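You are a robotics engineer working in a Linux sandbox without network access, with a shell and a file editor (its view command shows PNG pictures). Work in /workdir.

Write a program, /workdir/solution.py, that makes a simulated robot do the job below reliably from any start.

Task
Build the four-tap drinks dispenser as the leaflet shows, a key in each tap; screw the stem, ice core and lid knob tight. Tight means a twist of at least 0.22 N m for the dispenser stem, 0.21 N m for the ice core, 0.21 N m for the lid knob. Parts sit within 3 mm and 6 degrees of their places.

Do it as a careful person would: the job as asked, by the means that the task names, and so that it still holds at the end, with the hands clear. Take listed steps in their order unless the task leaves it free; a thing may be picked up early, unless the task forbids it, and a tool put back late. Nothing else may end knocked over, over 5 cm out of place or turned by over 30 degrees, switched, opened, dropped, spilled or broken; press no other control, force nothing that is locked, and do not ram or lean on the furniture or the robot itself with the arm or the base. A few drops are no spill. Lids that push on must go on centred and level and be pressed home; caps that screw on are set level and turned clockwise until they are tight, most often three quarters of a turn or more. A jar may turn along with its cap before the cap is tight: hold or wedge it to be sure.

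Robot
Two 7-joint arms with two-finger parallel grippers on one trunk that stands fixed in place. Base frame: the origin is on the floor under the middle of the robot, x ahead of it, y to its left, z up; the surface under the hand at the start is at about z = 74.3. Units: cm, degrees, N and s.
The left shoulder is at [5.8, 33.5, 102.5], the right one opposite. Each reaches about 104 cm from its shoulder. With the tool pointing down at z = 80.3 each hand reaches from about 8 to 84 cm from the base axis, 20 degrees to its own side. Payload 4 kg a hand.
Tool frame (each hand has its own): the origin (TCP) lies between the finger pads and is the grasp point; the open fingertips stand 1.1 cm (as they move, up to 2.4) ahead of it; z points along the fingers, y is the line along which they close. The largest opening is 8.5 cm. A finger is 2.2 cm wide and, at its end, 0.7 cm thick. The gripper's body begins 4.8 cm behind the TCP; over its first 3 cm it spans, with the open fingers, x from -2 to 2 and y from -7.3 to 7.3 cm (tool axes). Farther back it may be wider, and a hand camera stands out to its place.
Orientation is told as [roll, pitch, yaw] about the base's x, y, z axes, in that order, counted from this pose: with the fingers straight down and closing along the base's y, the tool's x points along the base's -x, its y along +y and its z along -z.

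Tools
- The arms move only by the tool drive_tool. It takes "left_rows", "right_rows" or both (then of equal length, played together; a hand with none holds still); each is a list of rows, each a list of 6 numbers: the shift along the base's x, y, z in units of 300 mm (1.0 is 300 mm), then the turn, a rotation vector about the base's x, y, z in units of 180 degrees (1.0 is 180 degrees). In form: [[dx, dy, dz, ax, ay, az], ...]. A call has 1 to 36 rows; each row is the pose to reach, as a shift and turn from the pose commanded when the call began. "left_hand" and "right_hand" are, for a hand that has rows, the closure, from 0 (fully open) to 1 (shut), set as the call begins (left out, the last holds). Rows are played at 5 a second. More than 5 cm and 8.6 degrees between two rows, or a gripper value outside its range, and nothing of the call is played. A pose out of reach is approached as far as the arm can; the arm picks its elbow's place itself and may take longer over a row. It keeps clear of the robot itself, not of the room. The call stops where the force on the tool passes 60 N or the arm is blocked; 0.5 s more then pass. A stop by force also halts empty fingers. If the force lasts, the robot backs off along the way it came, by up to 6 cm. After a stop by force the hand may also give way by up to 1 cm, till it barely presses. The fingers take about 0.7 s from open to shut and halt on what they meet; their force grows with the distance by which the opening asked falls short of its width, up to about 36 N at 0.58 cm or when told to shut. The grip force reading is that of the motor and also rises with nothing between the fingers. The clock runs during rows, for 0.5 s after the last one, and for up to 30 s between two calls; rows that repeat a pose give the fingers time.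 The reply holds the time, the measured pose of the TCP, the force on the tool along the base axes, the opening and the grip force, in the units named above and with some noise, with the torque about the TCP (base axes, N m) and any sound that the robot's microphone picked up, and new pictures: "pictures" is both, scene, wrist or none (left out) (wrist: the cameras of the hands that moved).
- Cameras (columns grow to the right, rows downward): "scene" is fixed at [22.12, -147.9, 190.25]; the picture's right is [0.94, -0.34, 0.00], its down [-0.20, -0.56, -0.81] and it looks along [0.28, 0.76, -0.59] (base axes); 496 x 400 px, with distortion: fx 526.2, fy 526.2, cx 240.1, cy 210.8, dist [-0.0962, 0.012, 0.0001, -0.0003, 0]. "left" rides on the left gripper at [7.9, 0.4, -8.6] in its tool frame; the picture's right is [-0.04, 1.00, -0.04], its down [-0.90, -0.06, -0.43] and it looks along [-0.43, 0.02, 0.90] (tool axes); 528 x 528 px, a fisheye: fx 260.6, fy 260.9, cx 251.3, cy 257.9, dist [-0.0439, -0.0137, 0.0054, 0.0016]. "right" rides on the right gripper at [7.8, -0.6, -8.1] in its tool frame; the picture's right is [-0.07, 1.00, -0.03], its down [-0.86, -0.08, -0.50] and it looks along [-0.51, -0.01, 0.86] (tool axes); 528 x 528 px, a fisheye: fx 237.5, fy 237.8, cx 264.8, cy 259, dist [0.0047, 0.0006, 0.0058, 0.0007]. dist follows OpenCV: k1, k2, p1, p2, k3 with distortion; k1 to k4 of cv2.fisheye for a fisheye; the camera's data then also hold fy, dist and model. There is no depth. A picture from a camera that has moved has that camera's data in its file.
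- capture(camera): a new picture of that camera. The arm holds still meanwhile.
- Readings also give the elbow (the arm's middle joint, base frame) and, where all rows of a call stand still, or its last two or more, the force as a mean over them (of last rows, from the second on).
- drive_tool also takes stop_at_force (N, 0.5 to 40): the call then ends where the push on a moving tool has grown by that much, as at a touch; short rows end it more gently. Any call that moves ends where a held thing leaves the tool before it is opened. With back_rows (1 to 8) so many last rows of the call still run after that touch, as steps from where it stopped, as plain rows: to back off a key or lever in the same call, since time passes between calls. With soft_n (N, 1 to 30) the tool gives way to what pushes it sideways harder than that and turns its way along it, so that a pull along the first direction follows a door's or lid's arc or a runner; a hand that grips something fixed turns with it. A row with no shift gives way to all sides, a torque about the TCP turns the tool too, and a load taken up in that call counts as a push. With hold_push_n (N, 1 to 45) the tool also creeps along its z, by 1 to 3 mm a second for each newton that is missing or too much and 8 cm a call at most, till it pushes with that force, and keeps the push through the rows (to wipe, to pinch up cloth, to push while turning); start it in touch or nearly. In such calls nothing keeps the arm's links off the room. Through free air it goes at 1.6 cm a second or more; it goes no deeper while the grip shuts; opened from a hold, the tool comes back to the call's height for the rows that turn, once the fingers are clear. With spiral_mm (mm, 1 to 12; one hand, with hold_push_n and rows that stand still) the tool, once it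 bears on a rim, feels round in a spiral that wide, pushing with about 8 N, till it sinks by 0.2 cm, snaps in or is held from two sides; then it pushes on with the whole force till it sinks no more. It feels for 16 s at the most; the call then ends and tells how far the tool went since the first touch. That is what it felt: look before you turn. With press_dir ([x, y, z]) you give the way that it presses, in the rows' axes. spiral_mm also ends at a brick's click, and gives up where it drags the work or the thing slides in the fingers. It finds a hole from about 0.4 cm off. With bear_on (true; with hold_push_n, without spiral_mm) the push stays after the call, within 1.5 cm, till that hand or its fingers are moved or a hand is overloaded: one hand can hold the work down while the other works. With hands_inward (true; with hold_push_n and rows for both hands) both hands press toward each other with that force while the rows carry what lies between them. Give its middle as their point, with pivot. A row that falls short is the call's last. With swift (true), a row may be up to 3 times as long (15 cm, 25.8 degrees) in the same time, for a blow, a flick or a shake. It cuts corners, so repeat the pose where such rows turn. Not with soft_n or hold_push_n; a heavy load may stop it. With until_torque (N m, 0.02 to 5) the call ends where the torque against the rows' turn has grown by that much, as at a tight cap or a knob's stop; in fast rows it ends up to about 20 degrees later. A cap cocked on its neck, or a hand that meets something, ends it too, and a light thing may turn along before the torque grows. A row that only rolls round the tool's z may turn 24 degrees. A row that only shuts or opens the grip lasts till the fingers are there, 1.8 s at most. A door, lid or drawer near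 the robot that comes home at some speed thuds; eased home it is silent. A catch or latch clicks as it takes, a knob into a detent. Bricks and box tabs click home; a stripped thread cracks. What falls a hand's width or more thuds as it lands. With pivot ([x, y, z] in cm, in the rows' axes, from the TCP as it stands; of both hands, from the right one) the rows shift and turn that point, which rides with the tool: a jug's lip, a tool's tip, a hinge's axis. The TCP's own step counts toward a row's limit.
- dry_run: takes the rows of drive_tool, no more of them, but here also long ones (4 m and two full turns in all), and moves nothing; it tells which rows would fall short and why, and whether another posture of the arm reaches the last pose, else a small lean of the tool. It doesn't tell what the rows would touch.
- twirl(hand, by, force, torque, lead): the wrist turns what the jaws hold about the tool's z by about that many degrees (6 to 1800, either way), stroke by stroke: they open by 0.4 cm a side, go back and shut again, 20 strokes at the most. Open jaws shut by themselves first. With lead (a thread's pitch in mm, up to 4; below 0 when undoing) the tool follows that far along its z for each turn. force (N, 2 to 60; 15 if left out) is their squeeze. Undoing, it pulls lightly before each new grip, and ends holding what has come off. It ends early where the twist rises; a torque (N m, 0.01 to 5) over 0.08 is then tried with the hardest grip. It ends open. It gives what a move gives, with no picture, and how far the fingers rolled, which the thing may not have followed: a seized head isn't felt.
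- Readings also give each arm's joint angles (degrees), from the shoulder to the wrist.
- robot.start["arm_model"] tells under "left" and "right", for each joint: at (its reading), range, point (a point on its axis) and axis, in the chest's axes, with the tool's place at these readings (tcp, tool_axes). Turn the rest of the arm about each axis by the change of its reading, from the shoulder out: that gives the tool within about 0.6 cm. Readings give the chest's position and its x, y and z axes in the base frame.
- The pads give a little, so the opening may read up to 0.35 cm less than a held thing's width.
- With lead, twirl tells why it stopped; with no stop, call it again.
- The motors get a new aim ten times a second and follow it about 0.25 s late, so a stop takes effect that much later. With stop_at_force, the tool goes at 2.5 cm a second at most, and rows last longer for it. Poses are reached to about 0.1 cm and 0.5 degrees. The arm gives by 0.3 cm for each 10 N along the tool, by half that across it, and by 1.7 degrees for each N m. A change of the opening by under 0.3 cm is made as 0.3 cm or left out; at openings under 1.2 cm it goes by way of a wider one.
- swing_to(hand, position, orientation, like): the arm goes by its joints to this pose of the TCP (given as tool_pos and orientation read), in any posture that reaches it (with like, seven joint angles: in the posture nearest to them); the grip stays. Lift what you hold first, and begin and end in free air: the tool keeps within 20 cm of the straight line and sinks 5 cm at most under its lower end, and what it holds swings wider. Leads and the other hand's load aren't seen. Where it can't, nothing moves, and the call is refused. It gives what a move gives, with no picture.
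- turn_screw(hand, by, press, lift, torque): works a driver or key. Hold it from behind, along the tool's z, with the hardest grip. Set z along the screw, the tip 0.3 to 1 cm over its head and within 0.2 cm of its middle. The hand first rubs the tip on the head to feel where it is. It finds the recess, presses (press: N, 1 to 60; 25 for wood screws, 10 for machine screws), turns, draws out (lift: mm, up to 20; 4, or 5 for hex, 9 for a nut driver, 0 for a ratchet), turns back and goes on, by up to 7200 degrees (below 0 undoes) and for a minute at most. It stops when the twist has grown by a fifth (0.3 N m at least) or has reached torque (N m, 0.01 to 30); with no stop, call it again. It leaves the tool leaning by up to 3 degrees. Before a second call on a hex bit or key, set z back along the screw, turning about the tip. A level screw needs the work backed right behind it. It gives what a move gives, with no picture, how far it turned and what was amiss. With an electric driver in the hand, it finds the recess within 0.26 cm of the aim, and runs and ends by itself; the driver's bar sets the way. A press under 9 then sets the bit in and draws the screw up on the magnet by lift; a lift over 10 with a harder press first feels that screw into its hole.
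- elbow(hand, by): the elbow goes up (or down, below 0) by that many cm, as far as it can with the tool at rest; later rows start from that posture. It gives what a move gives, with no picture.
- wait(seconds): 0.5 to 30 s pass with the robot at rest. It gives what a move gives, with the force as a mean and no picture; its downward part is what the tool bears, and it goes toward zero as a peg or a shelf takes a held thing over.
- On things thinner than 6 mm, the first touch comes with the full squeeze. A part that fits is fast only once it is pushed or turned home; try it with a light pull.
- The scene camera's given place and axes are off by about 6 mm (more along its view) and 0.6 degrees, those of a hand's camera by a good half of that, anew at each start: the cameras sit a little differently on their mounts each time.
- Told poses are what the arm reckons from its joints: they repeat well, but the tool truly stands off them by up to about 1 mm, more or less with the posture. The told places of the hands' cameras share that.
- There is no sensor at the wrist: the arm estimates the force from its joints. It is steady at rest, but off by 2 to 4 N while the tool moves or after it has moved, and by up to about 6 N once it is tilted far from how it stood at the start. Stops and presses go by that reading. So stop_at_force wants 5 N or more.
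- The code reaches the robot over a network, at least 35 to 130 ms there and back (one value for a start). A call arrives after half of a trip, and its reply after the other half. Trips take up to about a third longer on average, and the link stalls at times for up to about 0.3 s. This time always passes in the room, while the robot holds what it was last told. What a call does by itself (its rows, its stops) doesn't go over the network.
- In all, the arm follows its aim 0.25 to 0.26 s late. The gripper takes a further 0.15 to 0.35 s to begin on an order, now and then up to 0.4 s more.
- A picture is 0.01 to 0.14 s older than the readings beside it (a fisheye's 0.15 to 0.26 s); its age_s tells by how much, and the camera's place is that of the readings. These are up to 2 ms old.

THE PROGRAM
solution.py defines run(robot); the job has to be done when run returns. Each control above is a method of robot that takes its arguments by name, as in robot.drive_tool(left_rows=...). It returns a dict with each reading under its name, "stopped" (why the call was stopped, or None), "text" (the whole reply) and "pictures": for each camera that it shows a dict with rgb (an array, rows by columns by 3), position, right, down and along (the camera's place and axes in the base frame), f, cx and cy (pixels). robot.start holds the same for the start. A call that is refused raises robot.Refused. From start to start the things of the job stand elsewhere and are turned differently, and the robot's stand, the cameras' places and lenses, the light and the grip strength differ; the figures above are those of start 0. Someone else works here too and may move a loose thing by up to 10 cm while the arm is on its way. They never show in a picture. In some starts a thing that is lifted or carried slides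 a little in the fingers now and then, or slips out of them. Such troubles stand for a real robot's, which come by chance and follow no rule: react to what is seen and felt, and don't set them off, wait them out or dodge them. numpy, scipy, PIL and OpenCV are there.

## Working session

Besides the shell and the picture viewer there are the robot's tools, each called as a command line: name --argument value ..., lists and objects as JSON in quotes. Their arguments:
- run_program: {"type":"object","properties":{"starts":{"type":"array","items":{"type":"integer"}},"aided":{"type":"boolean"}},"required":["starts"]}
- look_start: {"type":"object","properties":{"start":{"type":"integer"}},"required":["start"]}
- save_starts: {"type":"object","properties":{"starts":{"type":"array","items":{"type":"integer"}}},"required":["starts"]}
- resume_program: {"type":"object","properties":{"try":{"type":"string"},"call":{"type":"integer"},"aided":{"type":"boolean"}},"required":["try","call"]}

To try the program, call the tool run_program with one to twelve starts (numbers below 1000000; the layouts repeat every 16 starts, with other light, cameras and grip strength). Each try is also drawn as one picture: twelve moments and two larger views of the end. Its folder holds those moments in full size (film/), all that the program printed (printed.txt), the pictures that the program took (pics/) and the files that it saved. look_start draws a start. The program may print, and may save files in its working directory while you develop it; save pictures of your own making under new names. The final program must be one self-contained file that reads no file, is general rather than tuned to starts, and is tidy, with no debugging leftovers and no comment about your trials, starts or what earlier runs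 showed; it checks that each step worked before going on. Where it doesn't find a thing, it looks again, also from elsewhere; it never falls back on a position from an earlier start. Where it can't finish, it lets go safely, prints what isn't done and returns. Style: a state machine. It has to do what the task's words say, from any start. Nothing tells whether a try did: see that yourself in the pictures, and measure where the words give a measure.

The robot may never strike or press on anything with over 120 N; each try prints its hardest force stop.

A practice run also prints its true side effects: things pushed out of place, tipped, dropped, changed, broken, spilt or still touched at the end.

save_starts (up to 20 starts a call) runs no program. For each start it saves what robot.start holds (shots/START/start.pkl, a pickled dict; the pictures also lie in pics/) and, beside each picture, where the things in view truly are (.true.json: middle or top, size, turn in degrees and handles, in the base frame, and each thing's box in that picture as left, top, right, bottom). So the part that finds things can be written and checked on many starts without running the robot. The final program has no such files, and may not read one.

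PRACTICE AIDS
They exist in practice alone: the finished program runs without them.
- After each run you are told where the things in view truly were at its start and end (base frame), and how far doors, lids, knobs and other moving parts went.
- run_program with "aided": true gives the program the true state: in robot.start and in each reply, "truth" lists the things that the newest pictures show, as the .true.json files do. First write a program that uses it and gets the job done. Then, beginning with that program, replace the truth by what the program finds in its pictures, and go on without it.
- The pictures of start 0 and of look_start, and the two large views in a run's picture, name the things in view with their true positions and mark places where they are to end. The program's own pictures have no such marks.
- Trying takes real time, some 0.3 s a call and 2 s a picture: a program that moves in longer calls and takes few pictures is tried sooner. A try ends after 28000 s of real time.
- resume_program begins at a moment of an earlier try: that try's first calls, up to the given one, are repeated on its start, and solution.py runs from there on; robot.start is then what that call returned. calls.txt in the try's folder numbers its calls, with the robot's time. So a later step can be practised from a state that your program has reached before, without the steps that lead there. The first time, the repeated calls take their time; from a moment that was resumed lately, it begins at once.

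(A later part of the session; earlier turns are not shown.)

```bash
cd /workdir/dev; cat src/60_arms.py src/50_find.py
```

```text
# ---------------------------------------------------------------- the arms

UPPER_ARM, FOREARM = 42.1, 31.4
EASY_REACH, FULL_REACH = 69.0, 72.0
EASY_BURDEN, FULL_BURDEN = 33.0, 36.2
ROLL_LIMIT = 150.0
ROW_SHIFT, ROW_TURN, ROW_ROLL, ROWS_A_CALL = 4.4, 7.8, 22.0, 36


def yaw_and_tilt(pose):
    """A tool pose's yaw, and the level rotation vector by which it is tilted before that."""
    rotation = pose[:3, :3] @ FINGERS_DOWN
    yaw = math.degrees(math.atan2(rotation[1, 0] - rotation[0, 1], rotation[0, 0] + rotation[1, 1]))
    return yaw, turn_vector(turn(-UP * yaw) @ rotation)


def wrist_of(poses):
    return poses[..., :3, 3] - WRIST_BACK * poses[..., :3, 2]


def between(start, goal, shares, spin=None):
    """Poses on the way from start to goal: the wrist goes straight and a held part stays upright."""
    (yaw, tilt), (end_yaw, end_tilt) = yaw_and_tilt(start), yaw_and_tilt(goal)
    spin = wrap(end_yaw - yaw) if spin is None else spin
    shares = np.asarray(shares, float)[:, None]
    poses = np.tile(np.eye(4), (len(shares), 1, 1))
    poses[:, :3, :3] = turn(UP * (yaw + spin * shares)) @ turn(tilt + (end_tilt - tilt) * shares) @ FINGERS_DOWN
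    poses[:, :3, 3] = wrist_of(start) + (wrist_of(goal) - wrist_of(start)) * shares + WRIST_BACK * poses[:, :3, 2]
    poses[:, 2, 3] = start[2, 3] + (goal[2, 3] - start[2, 3]) * shares[:, 0]
    return poses


def eased(way):
    """Rows' poses that gather speed and lose it again along a way, a function from shares to poses."""
    shares = np.linspace(0, 1, 61)
    probe = way(shares)
    shift = np.linalg.norm(np.diff(probe[:, :3, 3], axis=0), axis=1)
    angle = np.linalg.norm(turn_vector(probe[1:, :3, :3] @ probe[:-1, :3, :3].transpose(0, 2, 1)), axis=1)
    lengths, speeds = np.r_[0, np.cumsum(np.maximum(shift / ROW_SHIFT, angle / ROW_TURN))], []
    while sum(speeds) < lengths[-1] - 0.004:
        count = len(speeds) + 1
        speeds = [min(1.0, 0.22 + 0.39 * min(k, count - 1 - k)) for k in range(count)]
    return list(way(np.interp(np.cumsum(speeds) * lengths[-1] / sum(speeds), lengths, shares))) if speeds else []


def straight(*poses):
    """Rows' poses from the first of the poses through all the others."""
    return [row for start, goal in zip(poses, poses[1:]) for row in eased(partial(between, start, goal))]


def rolled(pose, angle, step=ROW_ROLL):
    """Rows' poses that roll the tool round its z."""
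    return [turned(pose, a * pose[:3, 2]) for a in np.linspace(0, angle, int(abs(angle) / step) + 2)[1:]]


def arch(heights):
    """The lowest curve without a dip that lies over all the heights."""
    curve = np.array(heights)
    for i, j in combinations(range(len(heights)), 2):
        curve[i:j + 1] = np.maximum(curve[i:j + 1], np.linspace(heights[i], heights[j], j - i + 1))
    return curve


class Body:
    """The robot, with its latest readings."""

    def __init__(self, robot):
        self.robot, self.reply = robot, robot.start
        self.arms = [Arm(self, "left"), Arm(self, "right")]

    def call(self, control, **arguments):
        try:
            self.reply = getattr(self.robot, control)(**arguments)
        except self.robot.Refused as refusal:
            raise Setback(f"{control} was refused: {refusal}") from refusal
        return self.reply["stopped"]

    def play(self, paths, pictures="none", **options):
        """Take arms through lists of poses, together. Returns why they stopped early, if they did."""
        count = max(len(path) for path in paths.values())
        paths = {arm: path + [path[-1]] * (count - len(path)) for arm, path in paths.items()}
        for first in range(0, count, ROWS_A_CALL):
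            last = min(first + ROWS_A_CALL, count)
            for arm, path in paths.items():
                options[f"{arm.side}_hand"] = arm.closure
                options[f"{arm.side}_rows"] = [arm.row(pose) for pose in path[first:last]]
            stopped = self.call("drive_tool", pictures=pictures if last == count else "none", **options)
            for arm, path in paths.items():
                arm.track(arm.pose if stopped else path[last - 1])
            if stopped and "left the tool" in stopped:
                raise Slipped("it slipped out of the fingers")
            if stopped:
                return stopped
        return None


class Arm:
    """One arm with its gripper and camera."""

    def __init__(self, body, side):
        self.body, self.side = body, side
        self.outward = 1 if side == "left" else -1
        self.shoulder = np.add(body.reply["chest position"], body.reply["arm_model"][side]["point"][1])
        self.mount = np.zeros(6)
        self.closure = 0.0
        self.aim = self.pose
        self.last_view = None

    def read(self, name):
        return np.array(self.body.reply[f"{self.side}_{name}"], float)

    @property
    def pose(self):
        rotation = Rotation.from_euler("xyz", self.read("orientation"), degrees=True).as_matrix()
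        return frame(self.read("tool_pos"), rotation @ FINGERS_DOWN)

    @property
    def gap(self):
        return round(float(np.clip(self.read("finger_gap"), 0, FULL_GAP)), 2)

    @property
    def roll(self):
        """How far the last joint stands from its middle, anticlockwise as seen from above."""
        return -self.outward * self.read("joint angles")[6]

    def row(self, pose):
        """A pose as a shift and a turn from the one that the arm was last told."""
        return np.r_[(pose - self.aim)[:3, 3] / 30, turn_vector(pose[:3, :3] @ self.aim[:3, :3].T) / 180].tolist()

    def track(self, told):
        """Keep the aim between the pose told and the one measured, which friction puts a little off."""
        strayed = np.linalg.norm((self.pose - told)[:3, 3]) > 0.15
        self.aim = between(told, self.pose, [1.0 if strayed else 0.5])[0]

    def ask_gap(self, gap):
        self.closure = float(np.clip(1 - gap / FULL_GAP, 0, 1))

    def posture(self, poses):
        """With the elbow up: the wrist's distance, the forearm's direction, and the wrist's bend and roll."""
        span = wrist_of(poses) - self.shoulder
        reach = np.linalg.norm(span, axis=-1)
        cosine = (FOREARM ** 2 + reach ** 2 - UPPER_ARM ** 2) / (2 * FOREARM * reach)
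        slope = np.arcsin(span[..., 2] / reach) - np.arccos(np.clip(cosine, -1, 1))
        forearm = unit(span * [1, 1, 0]) * np.cos(slope)[..., None] + UP * np.sin(slope)[..., None]
        bend = np.degrees(np.arccos(np.clip((forearm * poses[..., :3, 2]).sum(-1), -1, 1)))
        roll = np.degrees(np.arctan2(poses[..., 1, 0], poses[..., 0, 0]) - np.arctan2(span[..., 1], span[..., 0]))
        return reach, forearm, bend, wrap(roll + 12 * self.outward)

    def burden(self, poses, weight):
        """The torque in N m that the shoulder bears with a weight in the hand."""
        wrist = wrist_of(poses)
        joints = (wrist - FOREARM * self.posture(poses)[1], wrist, poses[..., :3, 3])
        levers = [np.linalg.norm((joint - self.shoulder)[..., :2], axis=-1) / 100 for joint in joints]
        return 19.4 * levers[0] + 19.5 * levers[1] + (10.8 + weight) * levers[2]

    def spin_to(self, goal):
        """The change of yaw to the goal that stays within the wrist's range."""
        joints = self.read("joint angles")
        roll = self.roll - self.outward * joints[4] * math.cos(math.radians(joints[5]))
        rough = self.posture(goal)[3] - roll
        return rough + wrap(yaw_and_tilt(goal)[0] - yaw_and_tilt(self.pose)[0] - rough)

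    def within_reach(self, poses, reach):
        """The poses, drawn level toward the shoulder where the wrist would be farther off than this."""
        span, poses = wrist_of(poses) - self.shoulder, poses.copy()
        beyond = np.hypot(span[..., :1], span[..., 1:2]) - np.sqrt(reach ** 2 - span[..., 2:] ** 2)
        poses[..., :2, 3] -= unit(span[..., :2]) * np.maximum(beyond, 0)
        return poses

    def route(self, goal, balls, pillars, margin=2.0):
        """Rows' poses that rise, cross over everything on the way and come straight down on the goal."""
        start, shares = self.aim, np.linspace(0, 1, 41)
        level = partial(between, start, goal, spin=self.spin_to(goal))
        heights = level(shares)[:, 2, 3]

        def across(at):
            poses = level(at)
            poses[:, 2, 3] = np.interp(at, shares, heights)
            return self.within_reach(poses, FULL_REACH + 0.5)

        for _ in range(2):
            heights = arch(heights + np.maximum(lift_needed(across(shares), balls, pillars, margin), 0))
        first, last = across([0, 1])
        return straight(start, first) + eased(across) + straight(last, goal) + [goal]

    def swing(self, pose, joints):
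        """Go to a pose by the joints, in the posture nearest to the given one."""
        orientation = Rotation.from_matrix(pose[:3, :3] @ FINGERS_DOWN).as_euler("xyz", degrees=True)
        self.body.call("swing_to", hand=self.side, position=pose[:3, 3].tolist(), orientation=orientation.tolist(),
                       like=joints)
        self.aim = self.pose

    def follow(self, path, **options):
        return self.body.play({self: path}, **options)

    def stay(self, rows, **options):
        return self.follow([self.aim] * rows, **options)

    def view(self):
        """The picture that came with the latest call."""
        self.last_view = View(self.body.reply["pictures"][self.side], self.side, self.pose, self.gap, self.mount)
        return self.last_view

    def go(self, path, **options):
        """Follow a path through free air."""
        if stopped := self.follow(path, **options):
            raise Setback(f"the {self.side} arm was stopped: {stopped}")

    def look(self, path):
        """Follow a path through free air and take a picture at its end."""
        self.go(path + path[-1:], pictures="wrist")
        return self.view()


# ---------------------------------------------------------------- finding things

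MAP_LOW, MAP_HIGH, MAP_STEP = np.array([30.0, -96.0]), np.array([118.0, 80.0]), 0.16
PLACES = level_grid(MAP_LOW, MAP_HIGH, 2 * MAP_STEP, 0)
CELLS, LAYER = 320, 0.6
ROUGH_TABLE_HEIGHT = 74.3
LEAST_MATCH, LEAST_STRAY_MATCH = 0.22, 0.3
ROAMING = 10.0


def find_grid(views, z):
    """The drip grid, known by its crowd of dots."""
    dots = np.vstack([bright_dots(view, np.r_[view.eye[:2], z + DOT_HEIGHT], 22) for view in views])
    if len(dots) < 30:
        return None
    middle = dots[cKDTree(dots).query_ball_point(dots, 7.5, return_length=True).argmax()]
    crowd = dots[np.linalg.norm(dots - middle, axis=1) < 11]
    middle = np.percentile(crowd, (4, 96), axis=0).mean(0)
    grid = Thing("drip grid", frame(middle - DOT_HEIGHT * UP), 1.0)
    readings = [reading for view in best_views(grid, views, 4) if (reading := read_dots(view, grid, 2.5))]
    return max(readings, key=lambda reading: len(reading[1]))[0] if readings else None


def outline_spectra(guess):
    """The Fourier transforms of a thing's level edges as seen from above, by their layer."""
    points, tangents = guess.shape.edges(guess.local(guess.middle + [0.1, 0.1, 200]))
    points, tangents = guess.point(points), tangents @ guess.pose[:3, :3].T
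    across = (tangents[:, 0] - 1j * tangents[:, 1]) ** 2 / len(points)
    index = np.round((points - guess.middle)[:, :2] / MAP_STEP).astype(int)
    layers, spectra = np.round(points[:, 2] / LAYER).astype(int), {}
    for layer in np.unique(layers):
        outline = np.zeros((CELLS, CELLS), np.complex64)
        np.add.at(outline, tuple(index[layers == layer].T), across[layers == layer])
        spectra[layer] = fft.fft2(outline).conj()
    return spectra


class Overhead(dict):
    """The Fourier transforms of a view's edges on level layers round the point under the camera."""

    def __init__(self, view, z):
        super().__init__()
        corner = np.round((view.eye[:2] - MAP_LOW) / (2 * MAP_STEP)).astype(int) - CELLS // 4
        corner = np.clip(corner, 0, np.array(PLACES.shape[:2]) - CELLS // 2)
        low = PLACES[tuple(corner)]
        self.view, self.window = view, tuple(slice(c, c + CELLS // 2) for c in corner)
        self.plane = level_grid(low, low + (CELLS - 0.5) * MAP_STEP, MAP_STEP, 0)
        ground = self.plane[::2, ::2] + z * UP
        clear = ndimage.uniform_filter(sample(view.clear_mask, view.project(ground)), 25)
        self.weight = clear ** 4 * np.exp(-((ground - view.eye)[..., :2] ** 2).sum(-1) / 17 ** 2)

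    def __missing__(self, layer):
        view, pixels = self.view, self.view.project(self.plane + layer * LAYER * UP)
        directions = edge_directions(sample(view.smooth, pixels), view.grain)[1]
        self[layer] = fft.fft2((directions[..., 0] + 1j * directions[..., 1]) * sample(view.clear_mask, pixels))
        return self[layer]

    def votes(self, outline):
        """How well an outline shows at each place of the window."""
        response = fft.ifft2(sum(self[layer] * outline[layer] for layer in outline)).real
        return self.weight * cv2.dilate(response, np.ones((5, 5)))[::2, ::2]


def candidates(guesses, views, allowed, count, ways=1):
    """Guesses moved to the allowed places where their outlines show best, with so many of them to a place."""
    overheads, peaks, found = [Overhead(view, guesses[0].floor) for view in views], [], []
    weights = np.full(allowed.shape, 0.15, np.float32)
    for overhead in overheads:
        weights[overhead.window] += overhead.weight
    for guess in guesses:
        outline, score = outline_spectra(guess), np.zeros_like(weights)
        for overhead in overheads:
            score[overhead.window] += overhead.votes(outline)
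        score = cv2.blur(score / weights, (3, 3)) * allowed
        high = (score == cv2.dilate(score, np.ones((9, 9)))) & (score > 0.02)
        peaks += sorted(zip(score[high], PLACES[high], [guess] * high.sum()), key=lambda peak: -peak[0])[:count]
    for _, spot, guess in sorted(peaks, key=lambda peak: -peak[0]):
        if len(found) < count and sum(np.linalg.norm((other.middle - spot)[:2]) < 2 for other in found) < ways:
            found.append(guess.resting(spot + guess.floor * UP))
    return found


def off_colour(thing, view):
    """From 0 to 2: how unlike the thing's colour the picture is where the thing should be."""
    inner = thing.middle + 0.7 * (thing.point(thing.shape.skin) - thing.middle)
    tint = np.median(tints(sample(view.smooth, view.project(inner))), axis=0)
    return min(2.0, float((((tint - thing.shape.tint) / [0.25, 0.35, 0.6]) ** 2).sum()))


def confirm(thing, views, others=()):
    """The thing where its nearest views place it, each on its own, rated by edges and colour."""
    views = best_views(thing, views, 4)
    if not views:
        return thing.moved(thing.pose)
    fits = [settle(thing, [view], 1.0, others) for view in views]
    best = max(fits, key=lambda fit: fit.match)
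    found = thing.moved(frame(np.median([fit.at for fit in fits], axis=0), best.pose[:3, :3]))
    found.match = (sum(fit.match for fit in fits) / (len(fits) + 0.2)
                   - 0.1 * np.median([off_colour(fit, view) for fit, view in zip(fits, views)]))
    return found


def standing(kind, z, size):
    """A kind of thing standing on a level, turned in every way that makes a difference."""
    shape = SHAPES[kind]
    yaws = np.arange(0, 360 / shape.folds, shape.turns) if shape.folds else [0]
    return [Thing(kind, frame(z * UP, turn(UP * yaw)), size) for yaw in yaws]


def tumbled(kind, z, size):
    """The ways in which a kind of thing may have come to rest on a level, or on something low that stands there."""
    shape, guesses = SHAPES[kind], []
    for rise in (0, 1.5, 3.0):
        guesses += standing(kind, z + rise, size)
    for angle in shape.leans:
        count = 1 + int(min(5 * (shape.radius + shape.height), 60) * math.sin(math.radians(angle)))
        spins = np.arange(0, 90, 7.5) if shape.folds > 2 else [0]
        for yaw, spin in product(np.linspace(0, 360, count, endpoint=False), spins):
            thing = Thing(kind, frame(rotation=turn(UP * yaw) @ turn([angle, 0, 0]) @ turn(UP * spin)), size)
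            guesses += [thing.resting((z + rise) * UP) for rise in ((0, 1.5, 3.0) if shape.radius < 2.5 else (0,))]
    return guesses


class Table:
    """The table's top, known by its colour, and the leaflet that stands on it."""
    STEP, LEAFLET_AREA, LEAFLET_HEIGHT = 0.5, 100.0, 28.0

    def __init__(self, views, grid):
        self.z = grid.at[2]
        self.ground = level_grid(MAP_LOW, MAP_HIGH, self.STEP, self.z)
        middle = (np.abs(self.ground[..., 0] - grid.at[0]) < 12) & (np.abs(self.ground[..., 1]) < 35)
        votes, total = 0, 0.004
        for side in {view.side for view in views}:
            seen = [self._seen_in(view) for view in views if view.side == side]
            usual = np.median(np.vstack([tint[middle & (weight > 0.1)] for tint, weight in seen]), axis=0)
            for tint, weight in seen:
                votes += weight * (np.linalg.norm((tint - usual) * [1, 1, 0.15], axis=-1) < 0.11)
                total += weight
        self.bare = (votes / total).astype(np.float32)
        labels, _ = ndimage.label(ndimage.binary_opening(self.bare > 0.5, iterations=3))
        top = (labels == np.bincount(labels[middle & (labels > 0)]).argmax()).astype(np.uint8)
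        cv2.fillConvexPoly(top, cv2.convexHull(cv2.findNonZero(top)), 1)
        self.margins = ndimage.distance_transform_edt(np.pad(top, 1))[1:-1, 1:-1].astype(np.float32) * self.STEP

    def _seen_in(self, view):
        pixels = view.project(self.ground)
        return (tints(sample(cv2.blur(view.rgb, (3, 3)), pixels)),
                (sample(view.clear_mask, pixels) > 0.99) * unit(view.eye - self.ground)[..., 2] ** 6)

    def margin(self, points):
        """How far inside the table's edge the points lie."""
        return sample(self.margins, ((points[..., :2] - MAP_LOW) / self.STEP)[..., ::-1])

    def leaflet(self, things):
        """Pillars around whatever covers much of the table and is none of the things."""
        known = np.vstack([thing.pillars() for thing in things])
        covered = (self.bare < 0.3) & (self.margins > 0) & (room_at(self.ground, known) > 1.5)
        labels, _ = ndimage.label(ndimage.binary_opening(covered, iterations=4))
        large = (labels > 0) & (np.bincount(labels.ravel())[labels] * self.STEP ** 2 > self.LEAFLET_AREA)
        points = self.ground[::6, ::6][ndimage.binary_erosion(large, iterations=3)[::6, ::6]]
        return points[:, [0, 1, 2, 2]] * [1, 1, 0, 1] + [0, 0, 2.5, self.LEAFLET_HEIGHT]


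class Scene:
    """What stands where: loose parts, the parts built so far, and the things to leave alone."""
    LARGE = ("foot", "drip pan", "tap ring", "globe", "strainer", "lid", "key block")
    SMALL = ("stem", "ice core", "knob", "seal")

    def __init__(self, views, mounts):
        grid = find_grid(views, ROUGH_TABLE_HEIGHT)
        if grid is None:
            raise Setback("the drip grid was not found")
        grid = Thing(grid.kind, shifted(grid.pose, (ROUGH_TABLE_HEIGHT - grid.at[2]) * UP), 1.0)
        self.size, self.loose, self.built, self.fixtures, self.lost = 1.0, [grid], [], [], []
        self._calibrate(views, mounts)
        self.table, self.leaflet = Table(views, grid), np.zeros((0, 4))
        self._discover(self.LARGE, views, 3)
        self.leaflet = self.table.leaflet(self.things)
        for _ in range(2):
            self._calibrate(views, mounts)
        self.table.z = grid.at[2]
        self._discover(self.SMALL, views, 8)
        self._find_keys(views)
        if (seal := self.named("seal")) and seal.at[2] > self.table.z + 0.5:
            self.fixtures.append(Thing("seal rest", frame([*seal.at[:2], self.table.z]), self.size))

    def _calibrate(self, views, mounts):
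        sightings = [(thing, view, *marks) for thing in self.loose for view in views
                     if thing.shape.tint != GLASS and (marks := read_marks(view, thing))]
        self.size = calibrate(sightings, mounts, self.size)
        for thing in self.things:
            thing.size = self.size
            thing.pose = shifted(thing.pose, (self.loose[0].at[2] - thing.at[2]) * UP)

    def _discover(self, kinds, views, tries):
        """Add a standing thing of each of these kinds, where nothing else stands."""
        allowed, found = (self.table.margin(PLACES) > 1) & (room_at(PLACES, self.pillars()) > 0.8), []
        for kind in kinds:
            rises = [0, SHAPES["seal rest"].height] if kind == "seal" else [0]
            guesses = [guess for rise in rises for guess in standing(kind, self.table.z + rise * self.size, self.size)]
            found += [confirm(guess, views) for guess in candidates(guesses, views, allowed, tries)]
        self._adopt([thing for thing in found if thing.match > LEAST_MATCH])

    def _adopt(self, found):
        """Add the best find of each kind, unless a better one of another kind has its place."""
        added = []
        for thing in sorted(found, key=lambda thing: -thing.match - 0.02 * thing.shape.radius):
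            if all(other.kind != thing.kind and room_at(thing.middle, other.pillars()) > 1 for other in added):
                added.append(thing)
                (self.fixtures if thing.shape.tint == WOOD else self.loose).append(thing)

    def _find_keys(self, views):
        """Add the keys that stand in the key block."""
        block = self.named("key block")
        if block is None or not best_views(block, views, 1):
            return
        block.pose = settle(block, best_views(block, views, 4), 0.8).pose
        for slot in KEY_SLOTS:
            guesses = [key.moved(shifted(key.pose, block.point(slot))) for key in standing("key", 0, self.size)]
            showing = best_views(guesses[0], views, 4) or views
            key = settle(search(guesses, showing, shifts_within(0.3, 0.1), [block])[0], showing, 0.1, [block])
            if key.match > LEAST_MATCH:
                self.loose.append(key)

    @property
    def things(self):
        return self.built + self.loose + self.fixtures

    @property
    def missing(self):
        """The kinds of which fewer things are known than the job has."""
        needed = Counter([part.kind for part in LEAFLET] + ["key block"])
        return set(needed - Counter(thing.kind for thing in self.things))

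    def named(self, kind):
        return next((thing for thing in self.things if thing.kind == kind), None)

    def waiting(self, kind):
        return [thing for thing in self.loose if thing.kind == kind]

    def pillars(self, without=(), roaming=0.0):
        """Pillars around everything; those of loose parts wider by as much as someone may have moved them."""
        return np.vstack([self.leaflet] + [thing.pillars() + [0, 0, roaming * (thing in self.loose), 0]
                                           for thing in self.things if thing not in without]
                         + [thing.pillars() + [0, 0, ROAMING, 0] for thing in self.lost if roaming])

    def near(self, thing):
        """The things that may hide some of a thing."""
        return [other for other in self.things if other is not thing and (rise := other.top[2] - thing.floor) > 0.2
                and np.linalg.norm((thing.middle - other.middle)[:2]) < thing.radius + other.radius + rise]

    def build(self, thing):
        self.loose.remove(thing)
        self.built.append(thing)

    def with_built(self, thing, pose):
        """The scene as it would be with a loose part built in at a pose."""
        scene = copy(self)
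        scene.loose, scene.built = [other for other in self.loose if other is not thing], self.built + [thing.moved(pose)]
        return scene

    def lose(self, thing):
        """Note that a thing is no longer where it was. A key at the block casts doubt on all that stands there."""
        doubtful, block = [thing], self.named("key block")
        if thing.kind == "key" and block and room_at(thing.middle, block.pillars()) < 1:
            doubtful = [block] + [key for key in self.waiting("key") if room_at(key.middle, block.pillars()) < 1]
        self.lost += doubtful
        self.loose = [other for other in self.loose if other not in doubtful]
        self.fixtures = [other for other in self.fixtures if other not in doubtful]

    def review(self, views, without=()):
        """Lose the loose parts that these views should show well, and do not."""
        for thing in [thing for thing in self.loose if thing.kind != "key" and thing not in without]:
            good = [view for view in best_views(thing, views, 3) if unit(view.eye - thing.middle)[2] > 0.6
                    and len(thing.edges(view, self.near(thing))[0]) > 0.7 * len(thing.edges(view)[0])]
            if good and max(settle(thing, [view], 0.6, self.near(thing)).match for view in good) < LEAST_MATCH:
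                self.lose(thing)

    def strays(self, kind, views):
        """Rated fits of a kind of thing, however it has come to rest."""
        allowed, found = (self.table.margin(PLACES) > 1) & (room_at(PLACES, self.leaflet) > 0), []
        guesses = candidates(tumbled(kind, self.table.z, self.size), views, allowed, 18, ways=3)
        for guess in guesses + [thing for thing in self.lost if thing.kind == kind]:
            if len(showing := best_views(guess, views, 3)) > 1:
                thing = locate(guess, showing, self.near(guess))
                thing.match -= 0.1 * np.median([off_colour(thing, view) for view in showing])
                if lean(thing.pose) < 4:
                    thing.pose = uprighted(thing.pose, thing.middle)
                if (rise := thing.floor - self.table.z) > -0.6:
                    thing.pose = shifted(thing.pose, -rise * (rise < 0.35) * UP)
                    found.append(thing)
        return found

    def regain(self, views):
        """Add the missing things that these views show."""
        if "key block" in self.missing:
            self._discover(["key block"], views, 3)
            self._find_keys(views)
        self._adopt([thing for kind in sorted(self.missing - {"key block"})
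                     for thing in self.strays(kind, views) if thing.match > LEAST_STRAY_MATCH])
```

```bash
cd /workdir/dev; cat src/10_geometry.py src/30_shapes.py src/40_fit.py
```

```text
"""Builds the four-tap drinks dispenser in the leaflet's order.

The hand cameras find each part by fitting a model of its shape to the edges
in their pictures. A state machine takes every part through find, grasp, carry,
insert, screw, release and check. Lengths are in cm, angles in degrees, and
poses are 4 x 4 matrices in the base frame unless a name says otherwise.
"""
import math
from collections import Counter
from copy import copy
from dataclasses import dataclass, replace
from enum import Enum, auto
from functools import cached_property, lru_cache, partial
from itertools import combinations, permutations, product

import cv2
import numpy as np
from scipy import fft, ndimage
from scipy.spatial import cKDTree
from scipy.spatial.transform import Rotation

UP = np.array([0.0, 0.0, 1.0])
FINGERS_DOWN = np.diag([-1.0, 1.0, -1.0])


class Setback(Exception):
    """A step did not work and has to be tried anew."""


class Slipped(Setback):
    """The held part has left the fingers."""


# ---------------------------------------------------------------- geometry

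def unit(v):
    return v / (np.linalg.norm(v, axis=-1, keepdims=True) + 1e-12)


def wrap(angle, period=360.0):
    return (angle + period / 2) % period - period / 2


def heading(angle):
    return np.array([math.cos(math.radians(angle)), math.sin(math.radians(angle)), 0.0])


def bearing(v):
    return math.degrees(math.atan2(v[1], v[0]))


def turn(vector):
    return Rotation.from_rotvec(vector, degrees=True).as_matrix()


def turn_vector(matrix):
    return Rotation.from_matrix(matrix).as_rotvec(degrees=True)


def frame(position=(0, 0, 0), rotation=None):
    pose = np.eye(4)
    pose[:3, 3] = position
    if rotation is not None:
        pose[:3, :3] = rotation
    return pose


def place(pose, points):
    return np.asarray(points, float) @ pose[:3, :3].T + pose[:3, 3]


def shifted(pose, by):
    return frame(by) @ pose


def turned(pose, vector, about=None):
    """The pose turned by a rotation vector about a point, by default its origin."""
    about = pose[:3, 3] if about is None else about
    return frame(about, turn(vector)) @ frame(-about) @ pose


def lean(pose):
    """The angle between the pose's z axis and the vertical."""
    return math.degrees(math.acos(np.clip(pose[2, 2], -1, 1)))


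def uprighted(pose, about=None):
    return turned(pose, unit(np.cross(pose[:3, 2], UP)) * lean(pose), about)


def apart(a, b):
    """The level distance between two poses."""
    return float(np.linalg.norm(a[:2, 3] - b[:2, 3]))


def pivot_between(a, b):
    """Where the vertical axis stands about which one pose has turned into another."""
    change = b @ np.linalg.inv(a)
    rotation = uprighted(change)[:2, :2]
    return np.linalg.solve(np.eye(2) - rotation, b[:2, 3] - rotation @ a[:2, 3])


def tool_axes(yaw, tilt=0.0):
    """Fingers down, tilted about the closing line so that the camera rises, then yawed."""
    return turn(UP * yaw) @ turn([0, tilt, 0]) @ FINGERS_DOWN


def sample(image, pixels):
    """Interpolated values of an image at an array of (column, row) places."""
    flat = np.asarray(pixels, np.float32).reshape(-1, 2)
    padded = np.resize(flat, (len(flat) // 512 + 1, 512, 2))
    values = cv2.remap(image, padded, None, cv2.INTER_LINEAR)
    return values.reshape(-1, *image.shape[2:])[:len(flat)].reshape(pixels.shape[:-1] + image.shape[2:])


# ---------------------------------------------------------------- the gripper's shape

FULL_GAP = 8.5
WRIST_BACK = 31.0


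def fingertip(gap):
    """How far the fingertips stand ahead of the TCP at this opening."""
    return math.sqrt(5.715 ** 2 - (gap / 2 - 0.52) ** 2) - 3.27


@lru_cache(maxsize=None)
def hand_balls(gap):
    """Balls (x, y, z, radius) in the tool frame that fill the hand and the wrist."""
    half, tip = gap / 2, fingertip(gap)
    finger = [(x, half + 0.37, tip - z, 0.42) for x in (-0.75, 0, 0.75) for z in np.linspace(0.35, 3.5, 6)]
    finger += [(0, half + 0.7, tip - z, 0.7) for z in (1.4, 2.3, 3.2)]
    for (y0, z0), (y1, z1), xs in (((half + 0.8, tip - 4.5), (1.3, -7.7), (-1.25, 0, 1.25)),
                                   ((half + 2.2, tip - 4.8), (6.0, tip - 9.0), (-0.7, 0.7))):
        finger += [(x, y0 + (y1 - y0) * t, z0 + (z1 - z0) * t, 0.8) for x in xs for t in np.linspace(0, 1, 5)]
    finger += [(0, 0.9, -6.8, 2.1), (0, 3.2, -8.3, 2.0), (6.8, 3.0, -15.3, 2.2)]
    body = [(0, 0, -10.0, 3.2), (-4.2, 0, -10.0, 2.4), (6.8, 0, -15.3, 2.2), (8.2, 0, -9.9, 2.3)]
    body += [(0, 0, -z, 4.2) for z in (12.5, 16, 20, 24)] + [(0, 0, -28, 5.0), (0, 0, -WRIST_BACK, 6.0)]
    return np.array(finger + [(x, -y, z, r) for x, y, z, r in finger] + body)


# ---------------------------------------------------------------- clearances

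def room_at(points, pillars):
    """The level distance from points to the nearest of the pillars (x, y, radius, top)."""
    room = np.full(points.shape[:-1], np.inf)
    for x, y, radius, _ in pillars:
        room = np.minimum(room, np.hypot(points[..., 0] - x, points[..., 1] - y) - radius)
    return room


def ball_gaps(poses, balls, pillars):
    """For each pose, ball and nearby pillar: how far beside it, and how far above it, the ball's middle is."""
    middles = (np.einsum("nij,bj->nbi", poses[:, :3, :3], balls[:, :3]) + poses[:, None, :3, 3]).astype(np.float32)
    beside = cKDTree(middles[:, ::3, :2].reshape(-1, 2)).query(pillars[:, :2])[0] - pillars[:, 2]
    x, y, radius, top = pillars[beside <= max(beside.min(), 0) + 18].T.astype(np.float32)
    return np.maximum(np.hypot(middles[..., :1] - x, middles[..., 1:2] - y) - radius, 0), middles[..., 2:] - top


def clearance(poses, balls, pillars):
    """For each pose, the least distance between the balls that ride with it and the pillars."""
    beside, above = ball_gaps(poses, balls, pillars)
    return (np.hypot(beside, np.maximum(above, 0)).min(2) - balls[:, 3]).min(1)


def lift_needed(poses, balls, pillars, margin):
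    """How far each pose has to rise for its balls to clear the pillars by the margin."""
    beside, above = ball_gaps(poses, balls, pillars)
    overlap = (balls[:, 3:] + margin) ** 2 - beside ** 2
    return np.where(overlap > 0, np.sqrt(np.abs(overlap)) - above, -np.inf).max((1, 2))


# ---------------------------------------------------------------- shapes

class Lathe:
    """A turned solid: a closed profile of (radius, height), and its sharp circles."""

    def __init__(self, profile, circles=(), at=np.eye(4), outline=True):
        self.profile = np.array(profile + profile[:1], float)
        self.circles, self.at, self.back = circles, at, np.linalg.inv(at)
        self.outline = outline

    def edges(self, eye):
        """Points on the circles and the outline as seen from the eye, with their tangents."""
        eye = place(self.back, eye)
        points, tangents = [], []
        for r, z in self.circles:
            a = np.linspace(0, 2 * np.pi, int(16 + 12 * r), endpoint=False)
            points.append(np.c_[r * np.cos(a), r * np.sin(a), np.full_like(a, z)])
            tangents.append(np.c_[-np.sin(a), np.cos(a), 0 * a])
        for start, end in zip(self.profile, self.profile[1:]):
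            dr, dz = unit(end - start)
            if dz < 0.3 or not self.outline:
                continue
            n = math.ceil(np.linalg.norm(end - start) / 0.2)
            r, z = (start + (end - start) * ((np.arange(n) + 0.5) / n)[:, None]).T
            cosine = (dz * r - dr * (z - eye[2])) / (dz * math.hypot(*eye[:2]) + 1e-9)
            r, z, cosine = (v[np.abs(cosine) < 0.8] for v in (r, z, cosine))
            for sign in (-1, 1):
                a = math.atan2(eye[1], eye[0]) + sign * np.arccos(cosine)
                points.append(np.c_[r * np.cos(a), r * np.sin(a), z])
                tangents.append(np.c_[dr * np.cos(a), dr * np.sin(a), np.full_like(a, dz)])
        return place(self.at, np.vstack(points)), np.vstack(tangents) @ self.at[:3, :3].T

    def hides(self, points, eye):
        """Which points have this solid between them and the eye."""
        p = place(self.back, points)[:, None]
        d = unit(place(self.back, eye) - p)
        start, step = self.profile[:-1], np.diff(self.profile, axis=0)
        a, b = step[:, 1], -step[:, 0]
        level, slope = a * start[:, 0] + b * (start[:, 1] - p[..., 2]), -b * d[..., 2]
        qa = a * a * (d[..., :2] ** 2).sum(-1) - slope ** 2 + 1e-12
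        qb = a * a * (p[..., :2] * d[..., :2]).sum(-1) - level * slope
        qc = a * a * (p[..., :2] ** 2).sum(-1) - level ** 2
        hidden = np.zeros(len(points), bool)
        for sign in (-1, 1):
            t = (sign * np.sqrt(np.maximum(qb * qb - qa * qc, 0)) - qb) / qa
            q = p + t[..., None] * d
            rz = np.stack([np.hypot(q[..., 0], q[..., 1]), q[..., 2]], -1) - start
            along = np.clip((rz * step).sum(-1) / ((step ** 2).sum(-1) + 1e-12), 0, 1)
            hidden |= ((np.linalg.norm(rz - along[..., None] * step, axis=-1) < 1e-3) & (t > 0.03)).any(1)
        return hidden

    def skin(self):
        """Points spread over the surface."""
        points = []
        for start, end in zip(self.profile, self.profile[1:]):
            for r, z in np.linspace(start, end, math.ceil(np.linalg.norm(end - start) / 1.8), endpoint=False):
                a = np.linspace(0, 2 * np.pi, 4 * math.ceil(0.3 + r), endpoint=False)
                points.append(np.c_[r * np.cos(a), r * np.sin(a), np.full_like(a, z)])
        return place(self.at, np.vstack(points))

    def discs(self):
        """Rows of middle, axis and radius for discs that together span the solid."""
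        return [np.r_[place(self.at, z * UP), self.at[:3, 2], r] for start, end in zip(self.profile, self.profile[1:])
                for r, z in np.linspace(start, end, 1 + int(abs(end[1] - start[1])), endpoint=False)]


class Box:
    """A box about the z axis, given by its half length, half width, bottom, top and the radius of its edges."""

    def __init__(self, x, y, bottom, top, rounding=0.0):
        self.middle = UP * (bottom + top) / 2
        self.half, self.rounding = np.array([x, y, (top - bottom) / 2]), rounding

    def edges(self, eye):
        points, tangents = [np.zeros((0, 3))], [np.zeros((0, 3))]
        eye, core, axes = eye - self.middle, self.half - self.rounding, np.eye(3)
        for i, sj, sk in product(range(3), (-1, 1), (-1, 1)):
            j, k = (i + 1) % 3, (i + 2) % 3
            if (sj * eye[j] > self.half[j]) != (sk * eye[k] > self.half[k]):
                along = np.linspace(0.2 - self.half[i], self.half[i] - 0.2, int(9 * math.sqrt(self.half[i])))
                outward = sj * axes[j] + sk * axes[k]
                normal = unit(np.cross(axes[i], eye - outward * core))
                middle = self.middle + outward * core + self.rounding * normal * np.sign(normal @ outward)
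                points.append(middle + np.outer(along, axes[i]))
                tangents.append(np.tile(axes[i], (len(along), 1)))
        return np.vstack(points), np.vstack(tangents)

    def hides(self, points, eye):
        d = unit(eye - points) + 1e-9
        ends = np.stack([(self.middle + s * (self.half - self.rounding - 0.02) - points) / d for s in (-1, 1)])
        return ends.max(0).min(1) > np.maximum(ends.min(0).max(1), 0)

    def skin(self):
        return self.middle + np.array(list(product(*[np.linspace(-h, h, 2 + int(h)) for h in self.half])))

    def discs(self):
        x, y, z = self.half
        return [np.r_[self.middle + [along, 0, height], UP, 1.1 * y]
                for along in np.linspace(0.6 * y - x, x - 0.6 * y, 2 + int(x)) for height in (-z, z)]


class Shape:
    """A part's form at its nominal size: origin under its middle, z along its axis.

    It looks the same in so many folds about its axis (0: it is round), and after
    a fall it may rest at about these leans, tipped about its x axis, the likeliest first.
    """

    def __init__(self, tint, *solids, folds=0, leans=(12, 24, 36, 48)):
        self.tint, self.solids, self.folds, self.leans = tint, solids, folds, leans
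        self.discs = np.vstack([solid.discs() for solid in solids])
        self.skin = np.vstack([solid.skin() for solid in solids])
        self.radius = float(np.hypot(self.skin[:, 0], self.skin[:, 1]).max())
        self.height = float(self.skin[:, 2].max())
        self.turns = min(15.0, math.degrees(0.5 / self.radius))

    def edges(self, eye):
        points, tangents = (np.vstack(v) for v in zip(*[solid.edges(eye) for solid in self.solids]))
        shown = ~self.hides(points, eye)
        return points[shown], tangents[shown]

    def hides(self, points, eye):
        return np.any([solid.hides(points, eye) for solid in self.solids], axis=0) & (self.tint != GLASS)


# Colours as the logarithms of red over green, of green over blue, and of green.
BRASS, STEEL, BLACK = (0.14, 0.65, 4.9), (0.0, 0.15, 4.8), (0.03, 0.1, 4.15)
RUBBER, GLASS, WOOD = (0.85, 0.2, 4.4), (-0.12, 0.18, 4.8), (0.17, 0.4, 4.95)

LYING = (90, 55, 74, 106)
TAP_RADIUS = 6.85
TAPS = [frame(TAP_RADIUS * heading(a), turn(UP * a)) for a in (0, 90, 180, 270)]

SHAPES = {
    "foot": Shape(BRASS, Lathe(
        [(0, 0), (6.5, 0), (6.5, 0.8), (6.0, 1.4), (1.13, 1.55), (1.13, 3.9), (0.95, 4.05), (0.4, 4.05), (0.4, 5.4),
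         (0, 5.4)], [(6.5, 0), (6.5, 0.8), (1.13, 1.55), (0.95, 4.05), (0.4, 5.4)])),
    "drip pan": Shape(STEEL, Lathe(
        [(1.22, 0), (8.1, 0), (8.4, 1.5), (8.1, 1.5), (7.8, 0.3), (1.22, 0.3)], [(8.4, 1.5), (8.1, 1.5), (1.22, 0.3)])),
    "drip grid": Shape(BLACK, Lathe(
        [(1.25, 0), (7.6, 0), (7.6, 1.15), (1.8, 1.15), (1.8, 2.3), (1.25, 2.3)],
        [(7.6, 1.15), (1.8, 2.3), (1.25, 2.3)])),
    "stem": Shape(BRASS, Lathe(
        [(0, 0), (1.58, 0), (1.58, 0.6), (1.25, 1.5), (1.5, 3.0), (1.5, 5.2), (1.25, 6.1), (1.68, 6.8), (1.68, 7.35),
         (0.45, 7.35), (0.45, 11.6), (0, 11.6)], [(1.58, 0), (1.68, 7.35), (0.42, 11.6)]), leans=LYING),
    "tap ring": Shape(
        STEEL, Lathe([(0.54, 1.8), (2.43, 1.8), (2.43, 3.6), (0.54, 3.6)], [(2.43, 3.6), (0.54, 3.6)]),
        *[Lathe([(0, 0), (0.35, 0), (0.35, 1.3), (0.92, 1.5), (0.92, 3.6), (0.57, 3.6), (0.57, 1.9), (0, 1.9)],
                [(0.92, 3.6), (0.57, 3.6)], tap, outline=False) for tap in TAPS],
        *[Lathe([(0, 0.9), (0.35, 0.9), (0.35, 4.4), (0, 4.4)], (), tap @ frame(2.7 * UP, turn([0, -90, 0])))
          for tap in TAPS], folds=4, leans=(12, 26)),
    "tap": Shape(STEEL, Lathe([(0.57, 1.9), (0.92, 1.9), (0.92, 3.6), (0.57, 3.6)], [(0.92, 3.6), (0.57, 3.6)],
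                              outline=False)),
    "key": Shape(BLACK, Box(1.22, 0.35, 2.15, 3.55, 0.22), Lathe(
        [(0, 0), (0.46, 0), (0.46, 1.8), (0.75, 1.8), (0.75, 2.0), (0, 2.0)], [(0.46, 0), (0.75, 1.8)]),
        folds=2, leans=(104, 81)),
    "seal": Shape(RUBBER, Lathe(
        [(0.54, 0), (2.28, 0), (2.28, 0.5), (0.54, 0.5)], [(2.28, 0), (2.28, 0.5), (0.54, 0.5)])),
    "globe": Shape(GLASS, Lathe(
        [(0.54, 0), (4.8, 0), (4.8, 8.1), (4.45, 8.1), (4.45, 0.5), (0.54, 0.5)],
        [(4.8, 7.55), (4.8, 7.15), (4.45, 0.5), (0.54, 0.5)]), leans=(12, 24, 78, 90, 102)),
    "ice core": Shape(STEEL, Lathe(
        [(0, 0), (1.47, 0), (1.47, 9.25), (0.36, 9.25), (0.36, 11.9), (0, 11.9)],
        [(1.5, 0), (1.42, 9.25), (0.3, 11.9)]), leans=LYING),
    "strainer": Shape(BRASS, Lathe(
        [(1.63, 0), (4.1, 0), (4.1, 0.2), (2.03, 0.2), (2.03, 1.5), (1.63, 1.5)],
        [(4.1, 0.2), (2.03, 0.2), (2.03, 1.5), (1.63, 1.5)])),
    "lid": Shape(BRASS, Lathe(
        [(0.45, 0), (4.3, 0), (4.3, 0.6), (5.05, 0.6), (5.05, 0.9), (3.6, 1.8), (1.32, 2.5), (1.32, 3.7), (0.45, 3.7)],
        [(5.05, 0.9), (1.32, 2.5), (1.32, 3.7), (0.45, 3.7)])),
    "knob": Shape(BLACK, Lathe(
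        [(0, 0), (1.08, 0), (1.08, 1.4), (1.5, 1.7), (1.5, 2.6), (1.1, 2.95), (0, 3.0)],
        [(1.08, 0), (1.5, 1.7), (1.5, 2.6)]), leans=(90, 76, 180)),
    "key block": Shape(WOOD, Box(8.5, 1.9, 0, 1.7), folds=2),
    "seal rest": Shape(WOOD, Lathe([(0, 0), (4.0, 0), (4.0, 1.1), (0, 1.1)])),
}
KEY_SLOTS = [(x, 0, 0.4) for x in (-6.4, -2.13, 2.13, 6.4)]


# ---------------------------------------------------------------- fitting shapes to pictures

@dataclass(eq=False)
class Thing:
    """A part at its true size, where it is believed to be."""
    kind: str
    pose: np.ndarray
    size: float
    match: float = 0.0

    @property
    def shape(self):
        return SHAPES[self.kind]

    @property
    def at(self):
        return self.pose[:3, 3]

    @property
    def middle(self):
        return self.point(UP * self.shape.height / 2)

    @property
    def top(self):
        return self.point(UP * self.shape.height)

    @property
    def floor(self):
        """The height of its lowest point."""
        return self.point(self.shape.skin)[:, 2].min()

    @property
    def radius(self):
        """How far it reaches from its middle, seen from above."""
        return np.linalg.norm((self.point(self.shape.skin) - self.middle)[:, :2], axis=1).max()

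    def point(self, local):
        return place(self.pose, np.asarray(local) * self.size)

    def local(self, points):
        return (points - self.at) @ self.pose[:3, :3] / self.size

    def moved(self, pose):
        return Thing(self.kind, pose, self.size)

    def resting(self, spot):
        """The thing as it is turned, resting on a level with its middle over a spot of that level."""
        return self.moved(shifted(self.pose, spot - np.r_[self.middle[:2], self.floor]))

    def pillars(self):
        """Upright pillars (x, y, radius, top) that together enclose the thing."""
        discs = self.shape.discs
        middles, radii = self.point(discs[:, :3]), discs[:, 6] * self.size
        rise = np.linalg.norm(discs[:, 3:6] @ self.pose[:2, :3].T, axis=1)
        pillars = np.unique(np.c_[middles[:, :2], radii, middles[:, 2] + radii * rise].round(2), axis=0)
        step = pillars[:, None] - pillars
        encloses = (np.linalg.norm(step[..., :2], axis=-1) <= step[..., 2]) & (step[..., 3] >= 0)
        return pillars[encloses.sum(0) == 1]

    def edges(self, view, others=()):
        """The edge points that the view shows, and the picture's direction across each."""
        points, tangents = self.shape.edges(self.local(view.eye))
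        points, tangents = self.point(points), tangents @ self.pose[:3, :3].T
        shown = view.sees(points)
        for other in others:
            shown &= ~other.shape.hides(other.local(points), other.local(view.eye))
        points = points[shown]
        along = unit(view.project(points + 0.01 * tangents[shown]) - view.project(points))
        return points, along[:, ::-1] * [1, -1]


def edge_support(view, points, across):
    """For each edge point, from -1 to 1: has the picture an edge of that direction there?"""
    doubled = np.stack([across[:, 0] ** 2 - across[:, 1] ** 2, 2 * across[:, 0] * across[:, 1]], -1)
    return (sample(view.directions, view.project(points)) * doubled).sum(-1)


def match(thing, views, others=()):
    support = np.concatenate([edge_support(view, *thing.edges(view, others)) for view in views])
    return float(support.sum() / (len(support) + 10))


def shifts_within(reach, step, axes=np.eye(3)[:2]):
    steps = np.arange(-round(reach / step), round(reach / step) + 1) * step
    shifts = np.array(list(product(steps, repeat=len(axes)))) @ axes
    return shifts[np.linalg.norm(shifts, axis=1) <= reach + 1e-6]


def search(guesses, views, shifts, others=(), keep=1):
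    """The guesses that match best, each moved by its best shift."""
    found = []
    for guess in guesses:
        total, count = np.zeros(len(shifts)), 10
        for view in views:
            points, across = guess.edges(view, others)
            thin = slice(None, None, len(points) // 150 + 1)
            total += edge_support(view, points[thin] + shifts[:, None], across[thin]).sum(1)
            count += len(points[thin])
        found.append(guess.moved(shifted(guess.pose, shifts[total.argmax()])))
        found[-1].match = total.max() / count
    return sorted(found, key=lambda thing: -thing.match)[:keep]


def pixel_slopes(view, points):
    """How each point's pixel moves with its place: an array of 2 x 3 matrices."""
    return np.stack([view.project(points + 0.01 * e) - view.project(points) for e in np.eye(3)], -1) / 0.01


def motions(points, pivot, axes=np.eye(3)):
    """How points move per cm along, and per degree about, three axes: 3 x 6 matrices."""
    slides = np.broadcast_to(axes.T, (len(points), 3, 3))
    turns = np.stack([np.cross(axis, points - pivot) for axis in axes], -1)
    return np.concatenate([slides, np.radians(turns)], -1)


def edge_offsets(view, points, across, reach):
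    """How many pixels off the nearest clear edge lies from each point, and how clear it is."""
    steps = np.arange(-2 * reach - 1, 2 * reach + 1.1, 0.5)
    line = view.project(points)[:, None] + steps[:, None] * across[:, None]
    along = (across[:, ::-1] * [1, -1])[:, None]
    profile = sum(sample(view.smooth, line + k * along) for k in (-1.2, 0, 1.2)) / 3
    slope = np.linalg.norm(profile[:, 2:] - profile[:, :-2], axis=-1)
    before, here, after = slope[:, :-2], slope[:, 1:-1], slope[:, 2:]
    clear = here ** 2 / (here ** 2 + (view.grain + 1.5) ** 2)
    appeal = clear * here ** 0.4 * np.exp(-0.5 * (steps[2:-2] / reach) ** 2) * ((here >= before) & (here > after))
    best = np.arange(len(points)), appeal.argmax(1)
    fine = 0.25 * (before - after)[best] / np.minimum((before + after - 2 * here)[best], -1e-6)
    return steps[2:-2][best[1]] + np.clip(fine, -0.25, 0.25), clear[best] * (appeal[best] > 0)


def refine(thing, views, spread, others=(), axes=np.eye(3), pivot=None):
    """Move a thing onto the pictures' edges; spread tells how freely it may shift and turn."""
    pivot = thing.middle if pivot is None else pivot
    stiffness, moved = 1 / np.maximum(spread, 1e-4) ** 2, np.zeros(6)
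    for reach in (2.0, 1.5, 1.0, 1.0):
        normal, pull = np.diag(stiffness), -stiffness * moved
        for view in views:
            points, across = thing.edges(view, others)
            if len(points):
                offset, clear = edge_offsets(view, points, across, reach)
                rows = np.einsum("ni,nij,njk->nk", across, pixel_slopes(view, points), motions(points, pivot, axes))
                weight = clear / (1 + (offset / (0.6 * reach)) ** 2) ** 2
                normal, pull = normal + (rows.T * weight) @ rows, pull + (rows.T * weight) @ offset
        step = np.linalg.solve(normal, pull)
        moved += step
        thing = thing.moved(shifted(turned(thing.pose, step[3:] @ axes, pivot), step[:3] @ axes))
        pivot = pivot + step[:3] @ axes
    thing.match = match(thing, views, others)
    return thing


def settle(thing, views, reach, others=()):
    """The best fit of a resting thing within a level distance of where it is believed to be."""
    step = 1.3 * min(np.linalg.norm(view.eye - thing.middle) / view.focal[0] for view in views)
    turns = thing.shape.turns * np.array([0, -0.5, 0.5]) if thing.shape.folds else [0]
    guesses = [thing.moved(turned(thing.pose, UP * angle)) for angle in turns]
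    found = search(guesses, views, shifts_within(reach, step), others)[0]
    return refine(found, views, np.array([0.3, 0.3, 0, 0, 0, 3]), others)


def locate(thing, views, others=()):
    """The best fit, in several views at once, of a thing that may also be higher, lower or tipped."""
    found = search([thing], views, shifts_within(1.05, 0.15, np.eye(3)), others)[0]
    for _ in range(2):
        found = refine(found, views, np.array([0.5, 0.5, 0.5, 6, 6, 6]), others)
    return found


def refit_held(thing, view, pivot, play):
    """A held thing as it was, unless the view shows that it has slid down or swung about the pivot.

    The play tells how far it can do so, along and about: the pads, the closing line, the vertical.
    """
    closing, play = view.tool[:3, 1], np.array(play, float)
    axes = np.array([unit(np.cross(closing, UP)), closing, UP])
    shares = np.array(list(product(*[np.linspace(-1, 1, 25) if free else [0] for free in play])))
    shares = shares[shares[:, 2] < 0.2]
    slides, swings = (shares * play)[:, :3] @ axes, (shares * play)[:, 3:] @ axes
    points, across = thing.edges(view)
    tried = pivot + slides[:, None] + (points - pivot) @ turn(-swings)
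    best = np.argmax(edge_support(view, tried, across).mean(1) - 0.06 * np.linalg.norm(shares, axis=1))
    found = thing.moved(shifted(turned(thing.pose, swings[best], pivot), slides[best]))
    found = refine(found, [view], play / 10, (), axes, pivot + slides[best])
    doubt = min(0.01 + 0.3 * np.linalg.norm(shares[best]), 0.07)
    return found if found.match > match(thing, [view]) + doubt else thing


def best_views(thing, views, count):
    """The nearest views that show nearly all of a thing."""
    skin = thing.point(thing.shape.skin[::3])
    showing = [view for view in views if view.sees(skin).mean() > 0.85]
    return sorted(showing, key=lambda view: np.linalg.norm(view.eye - thing.middle))[:count]
```

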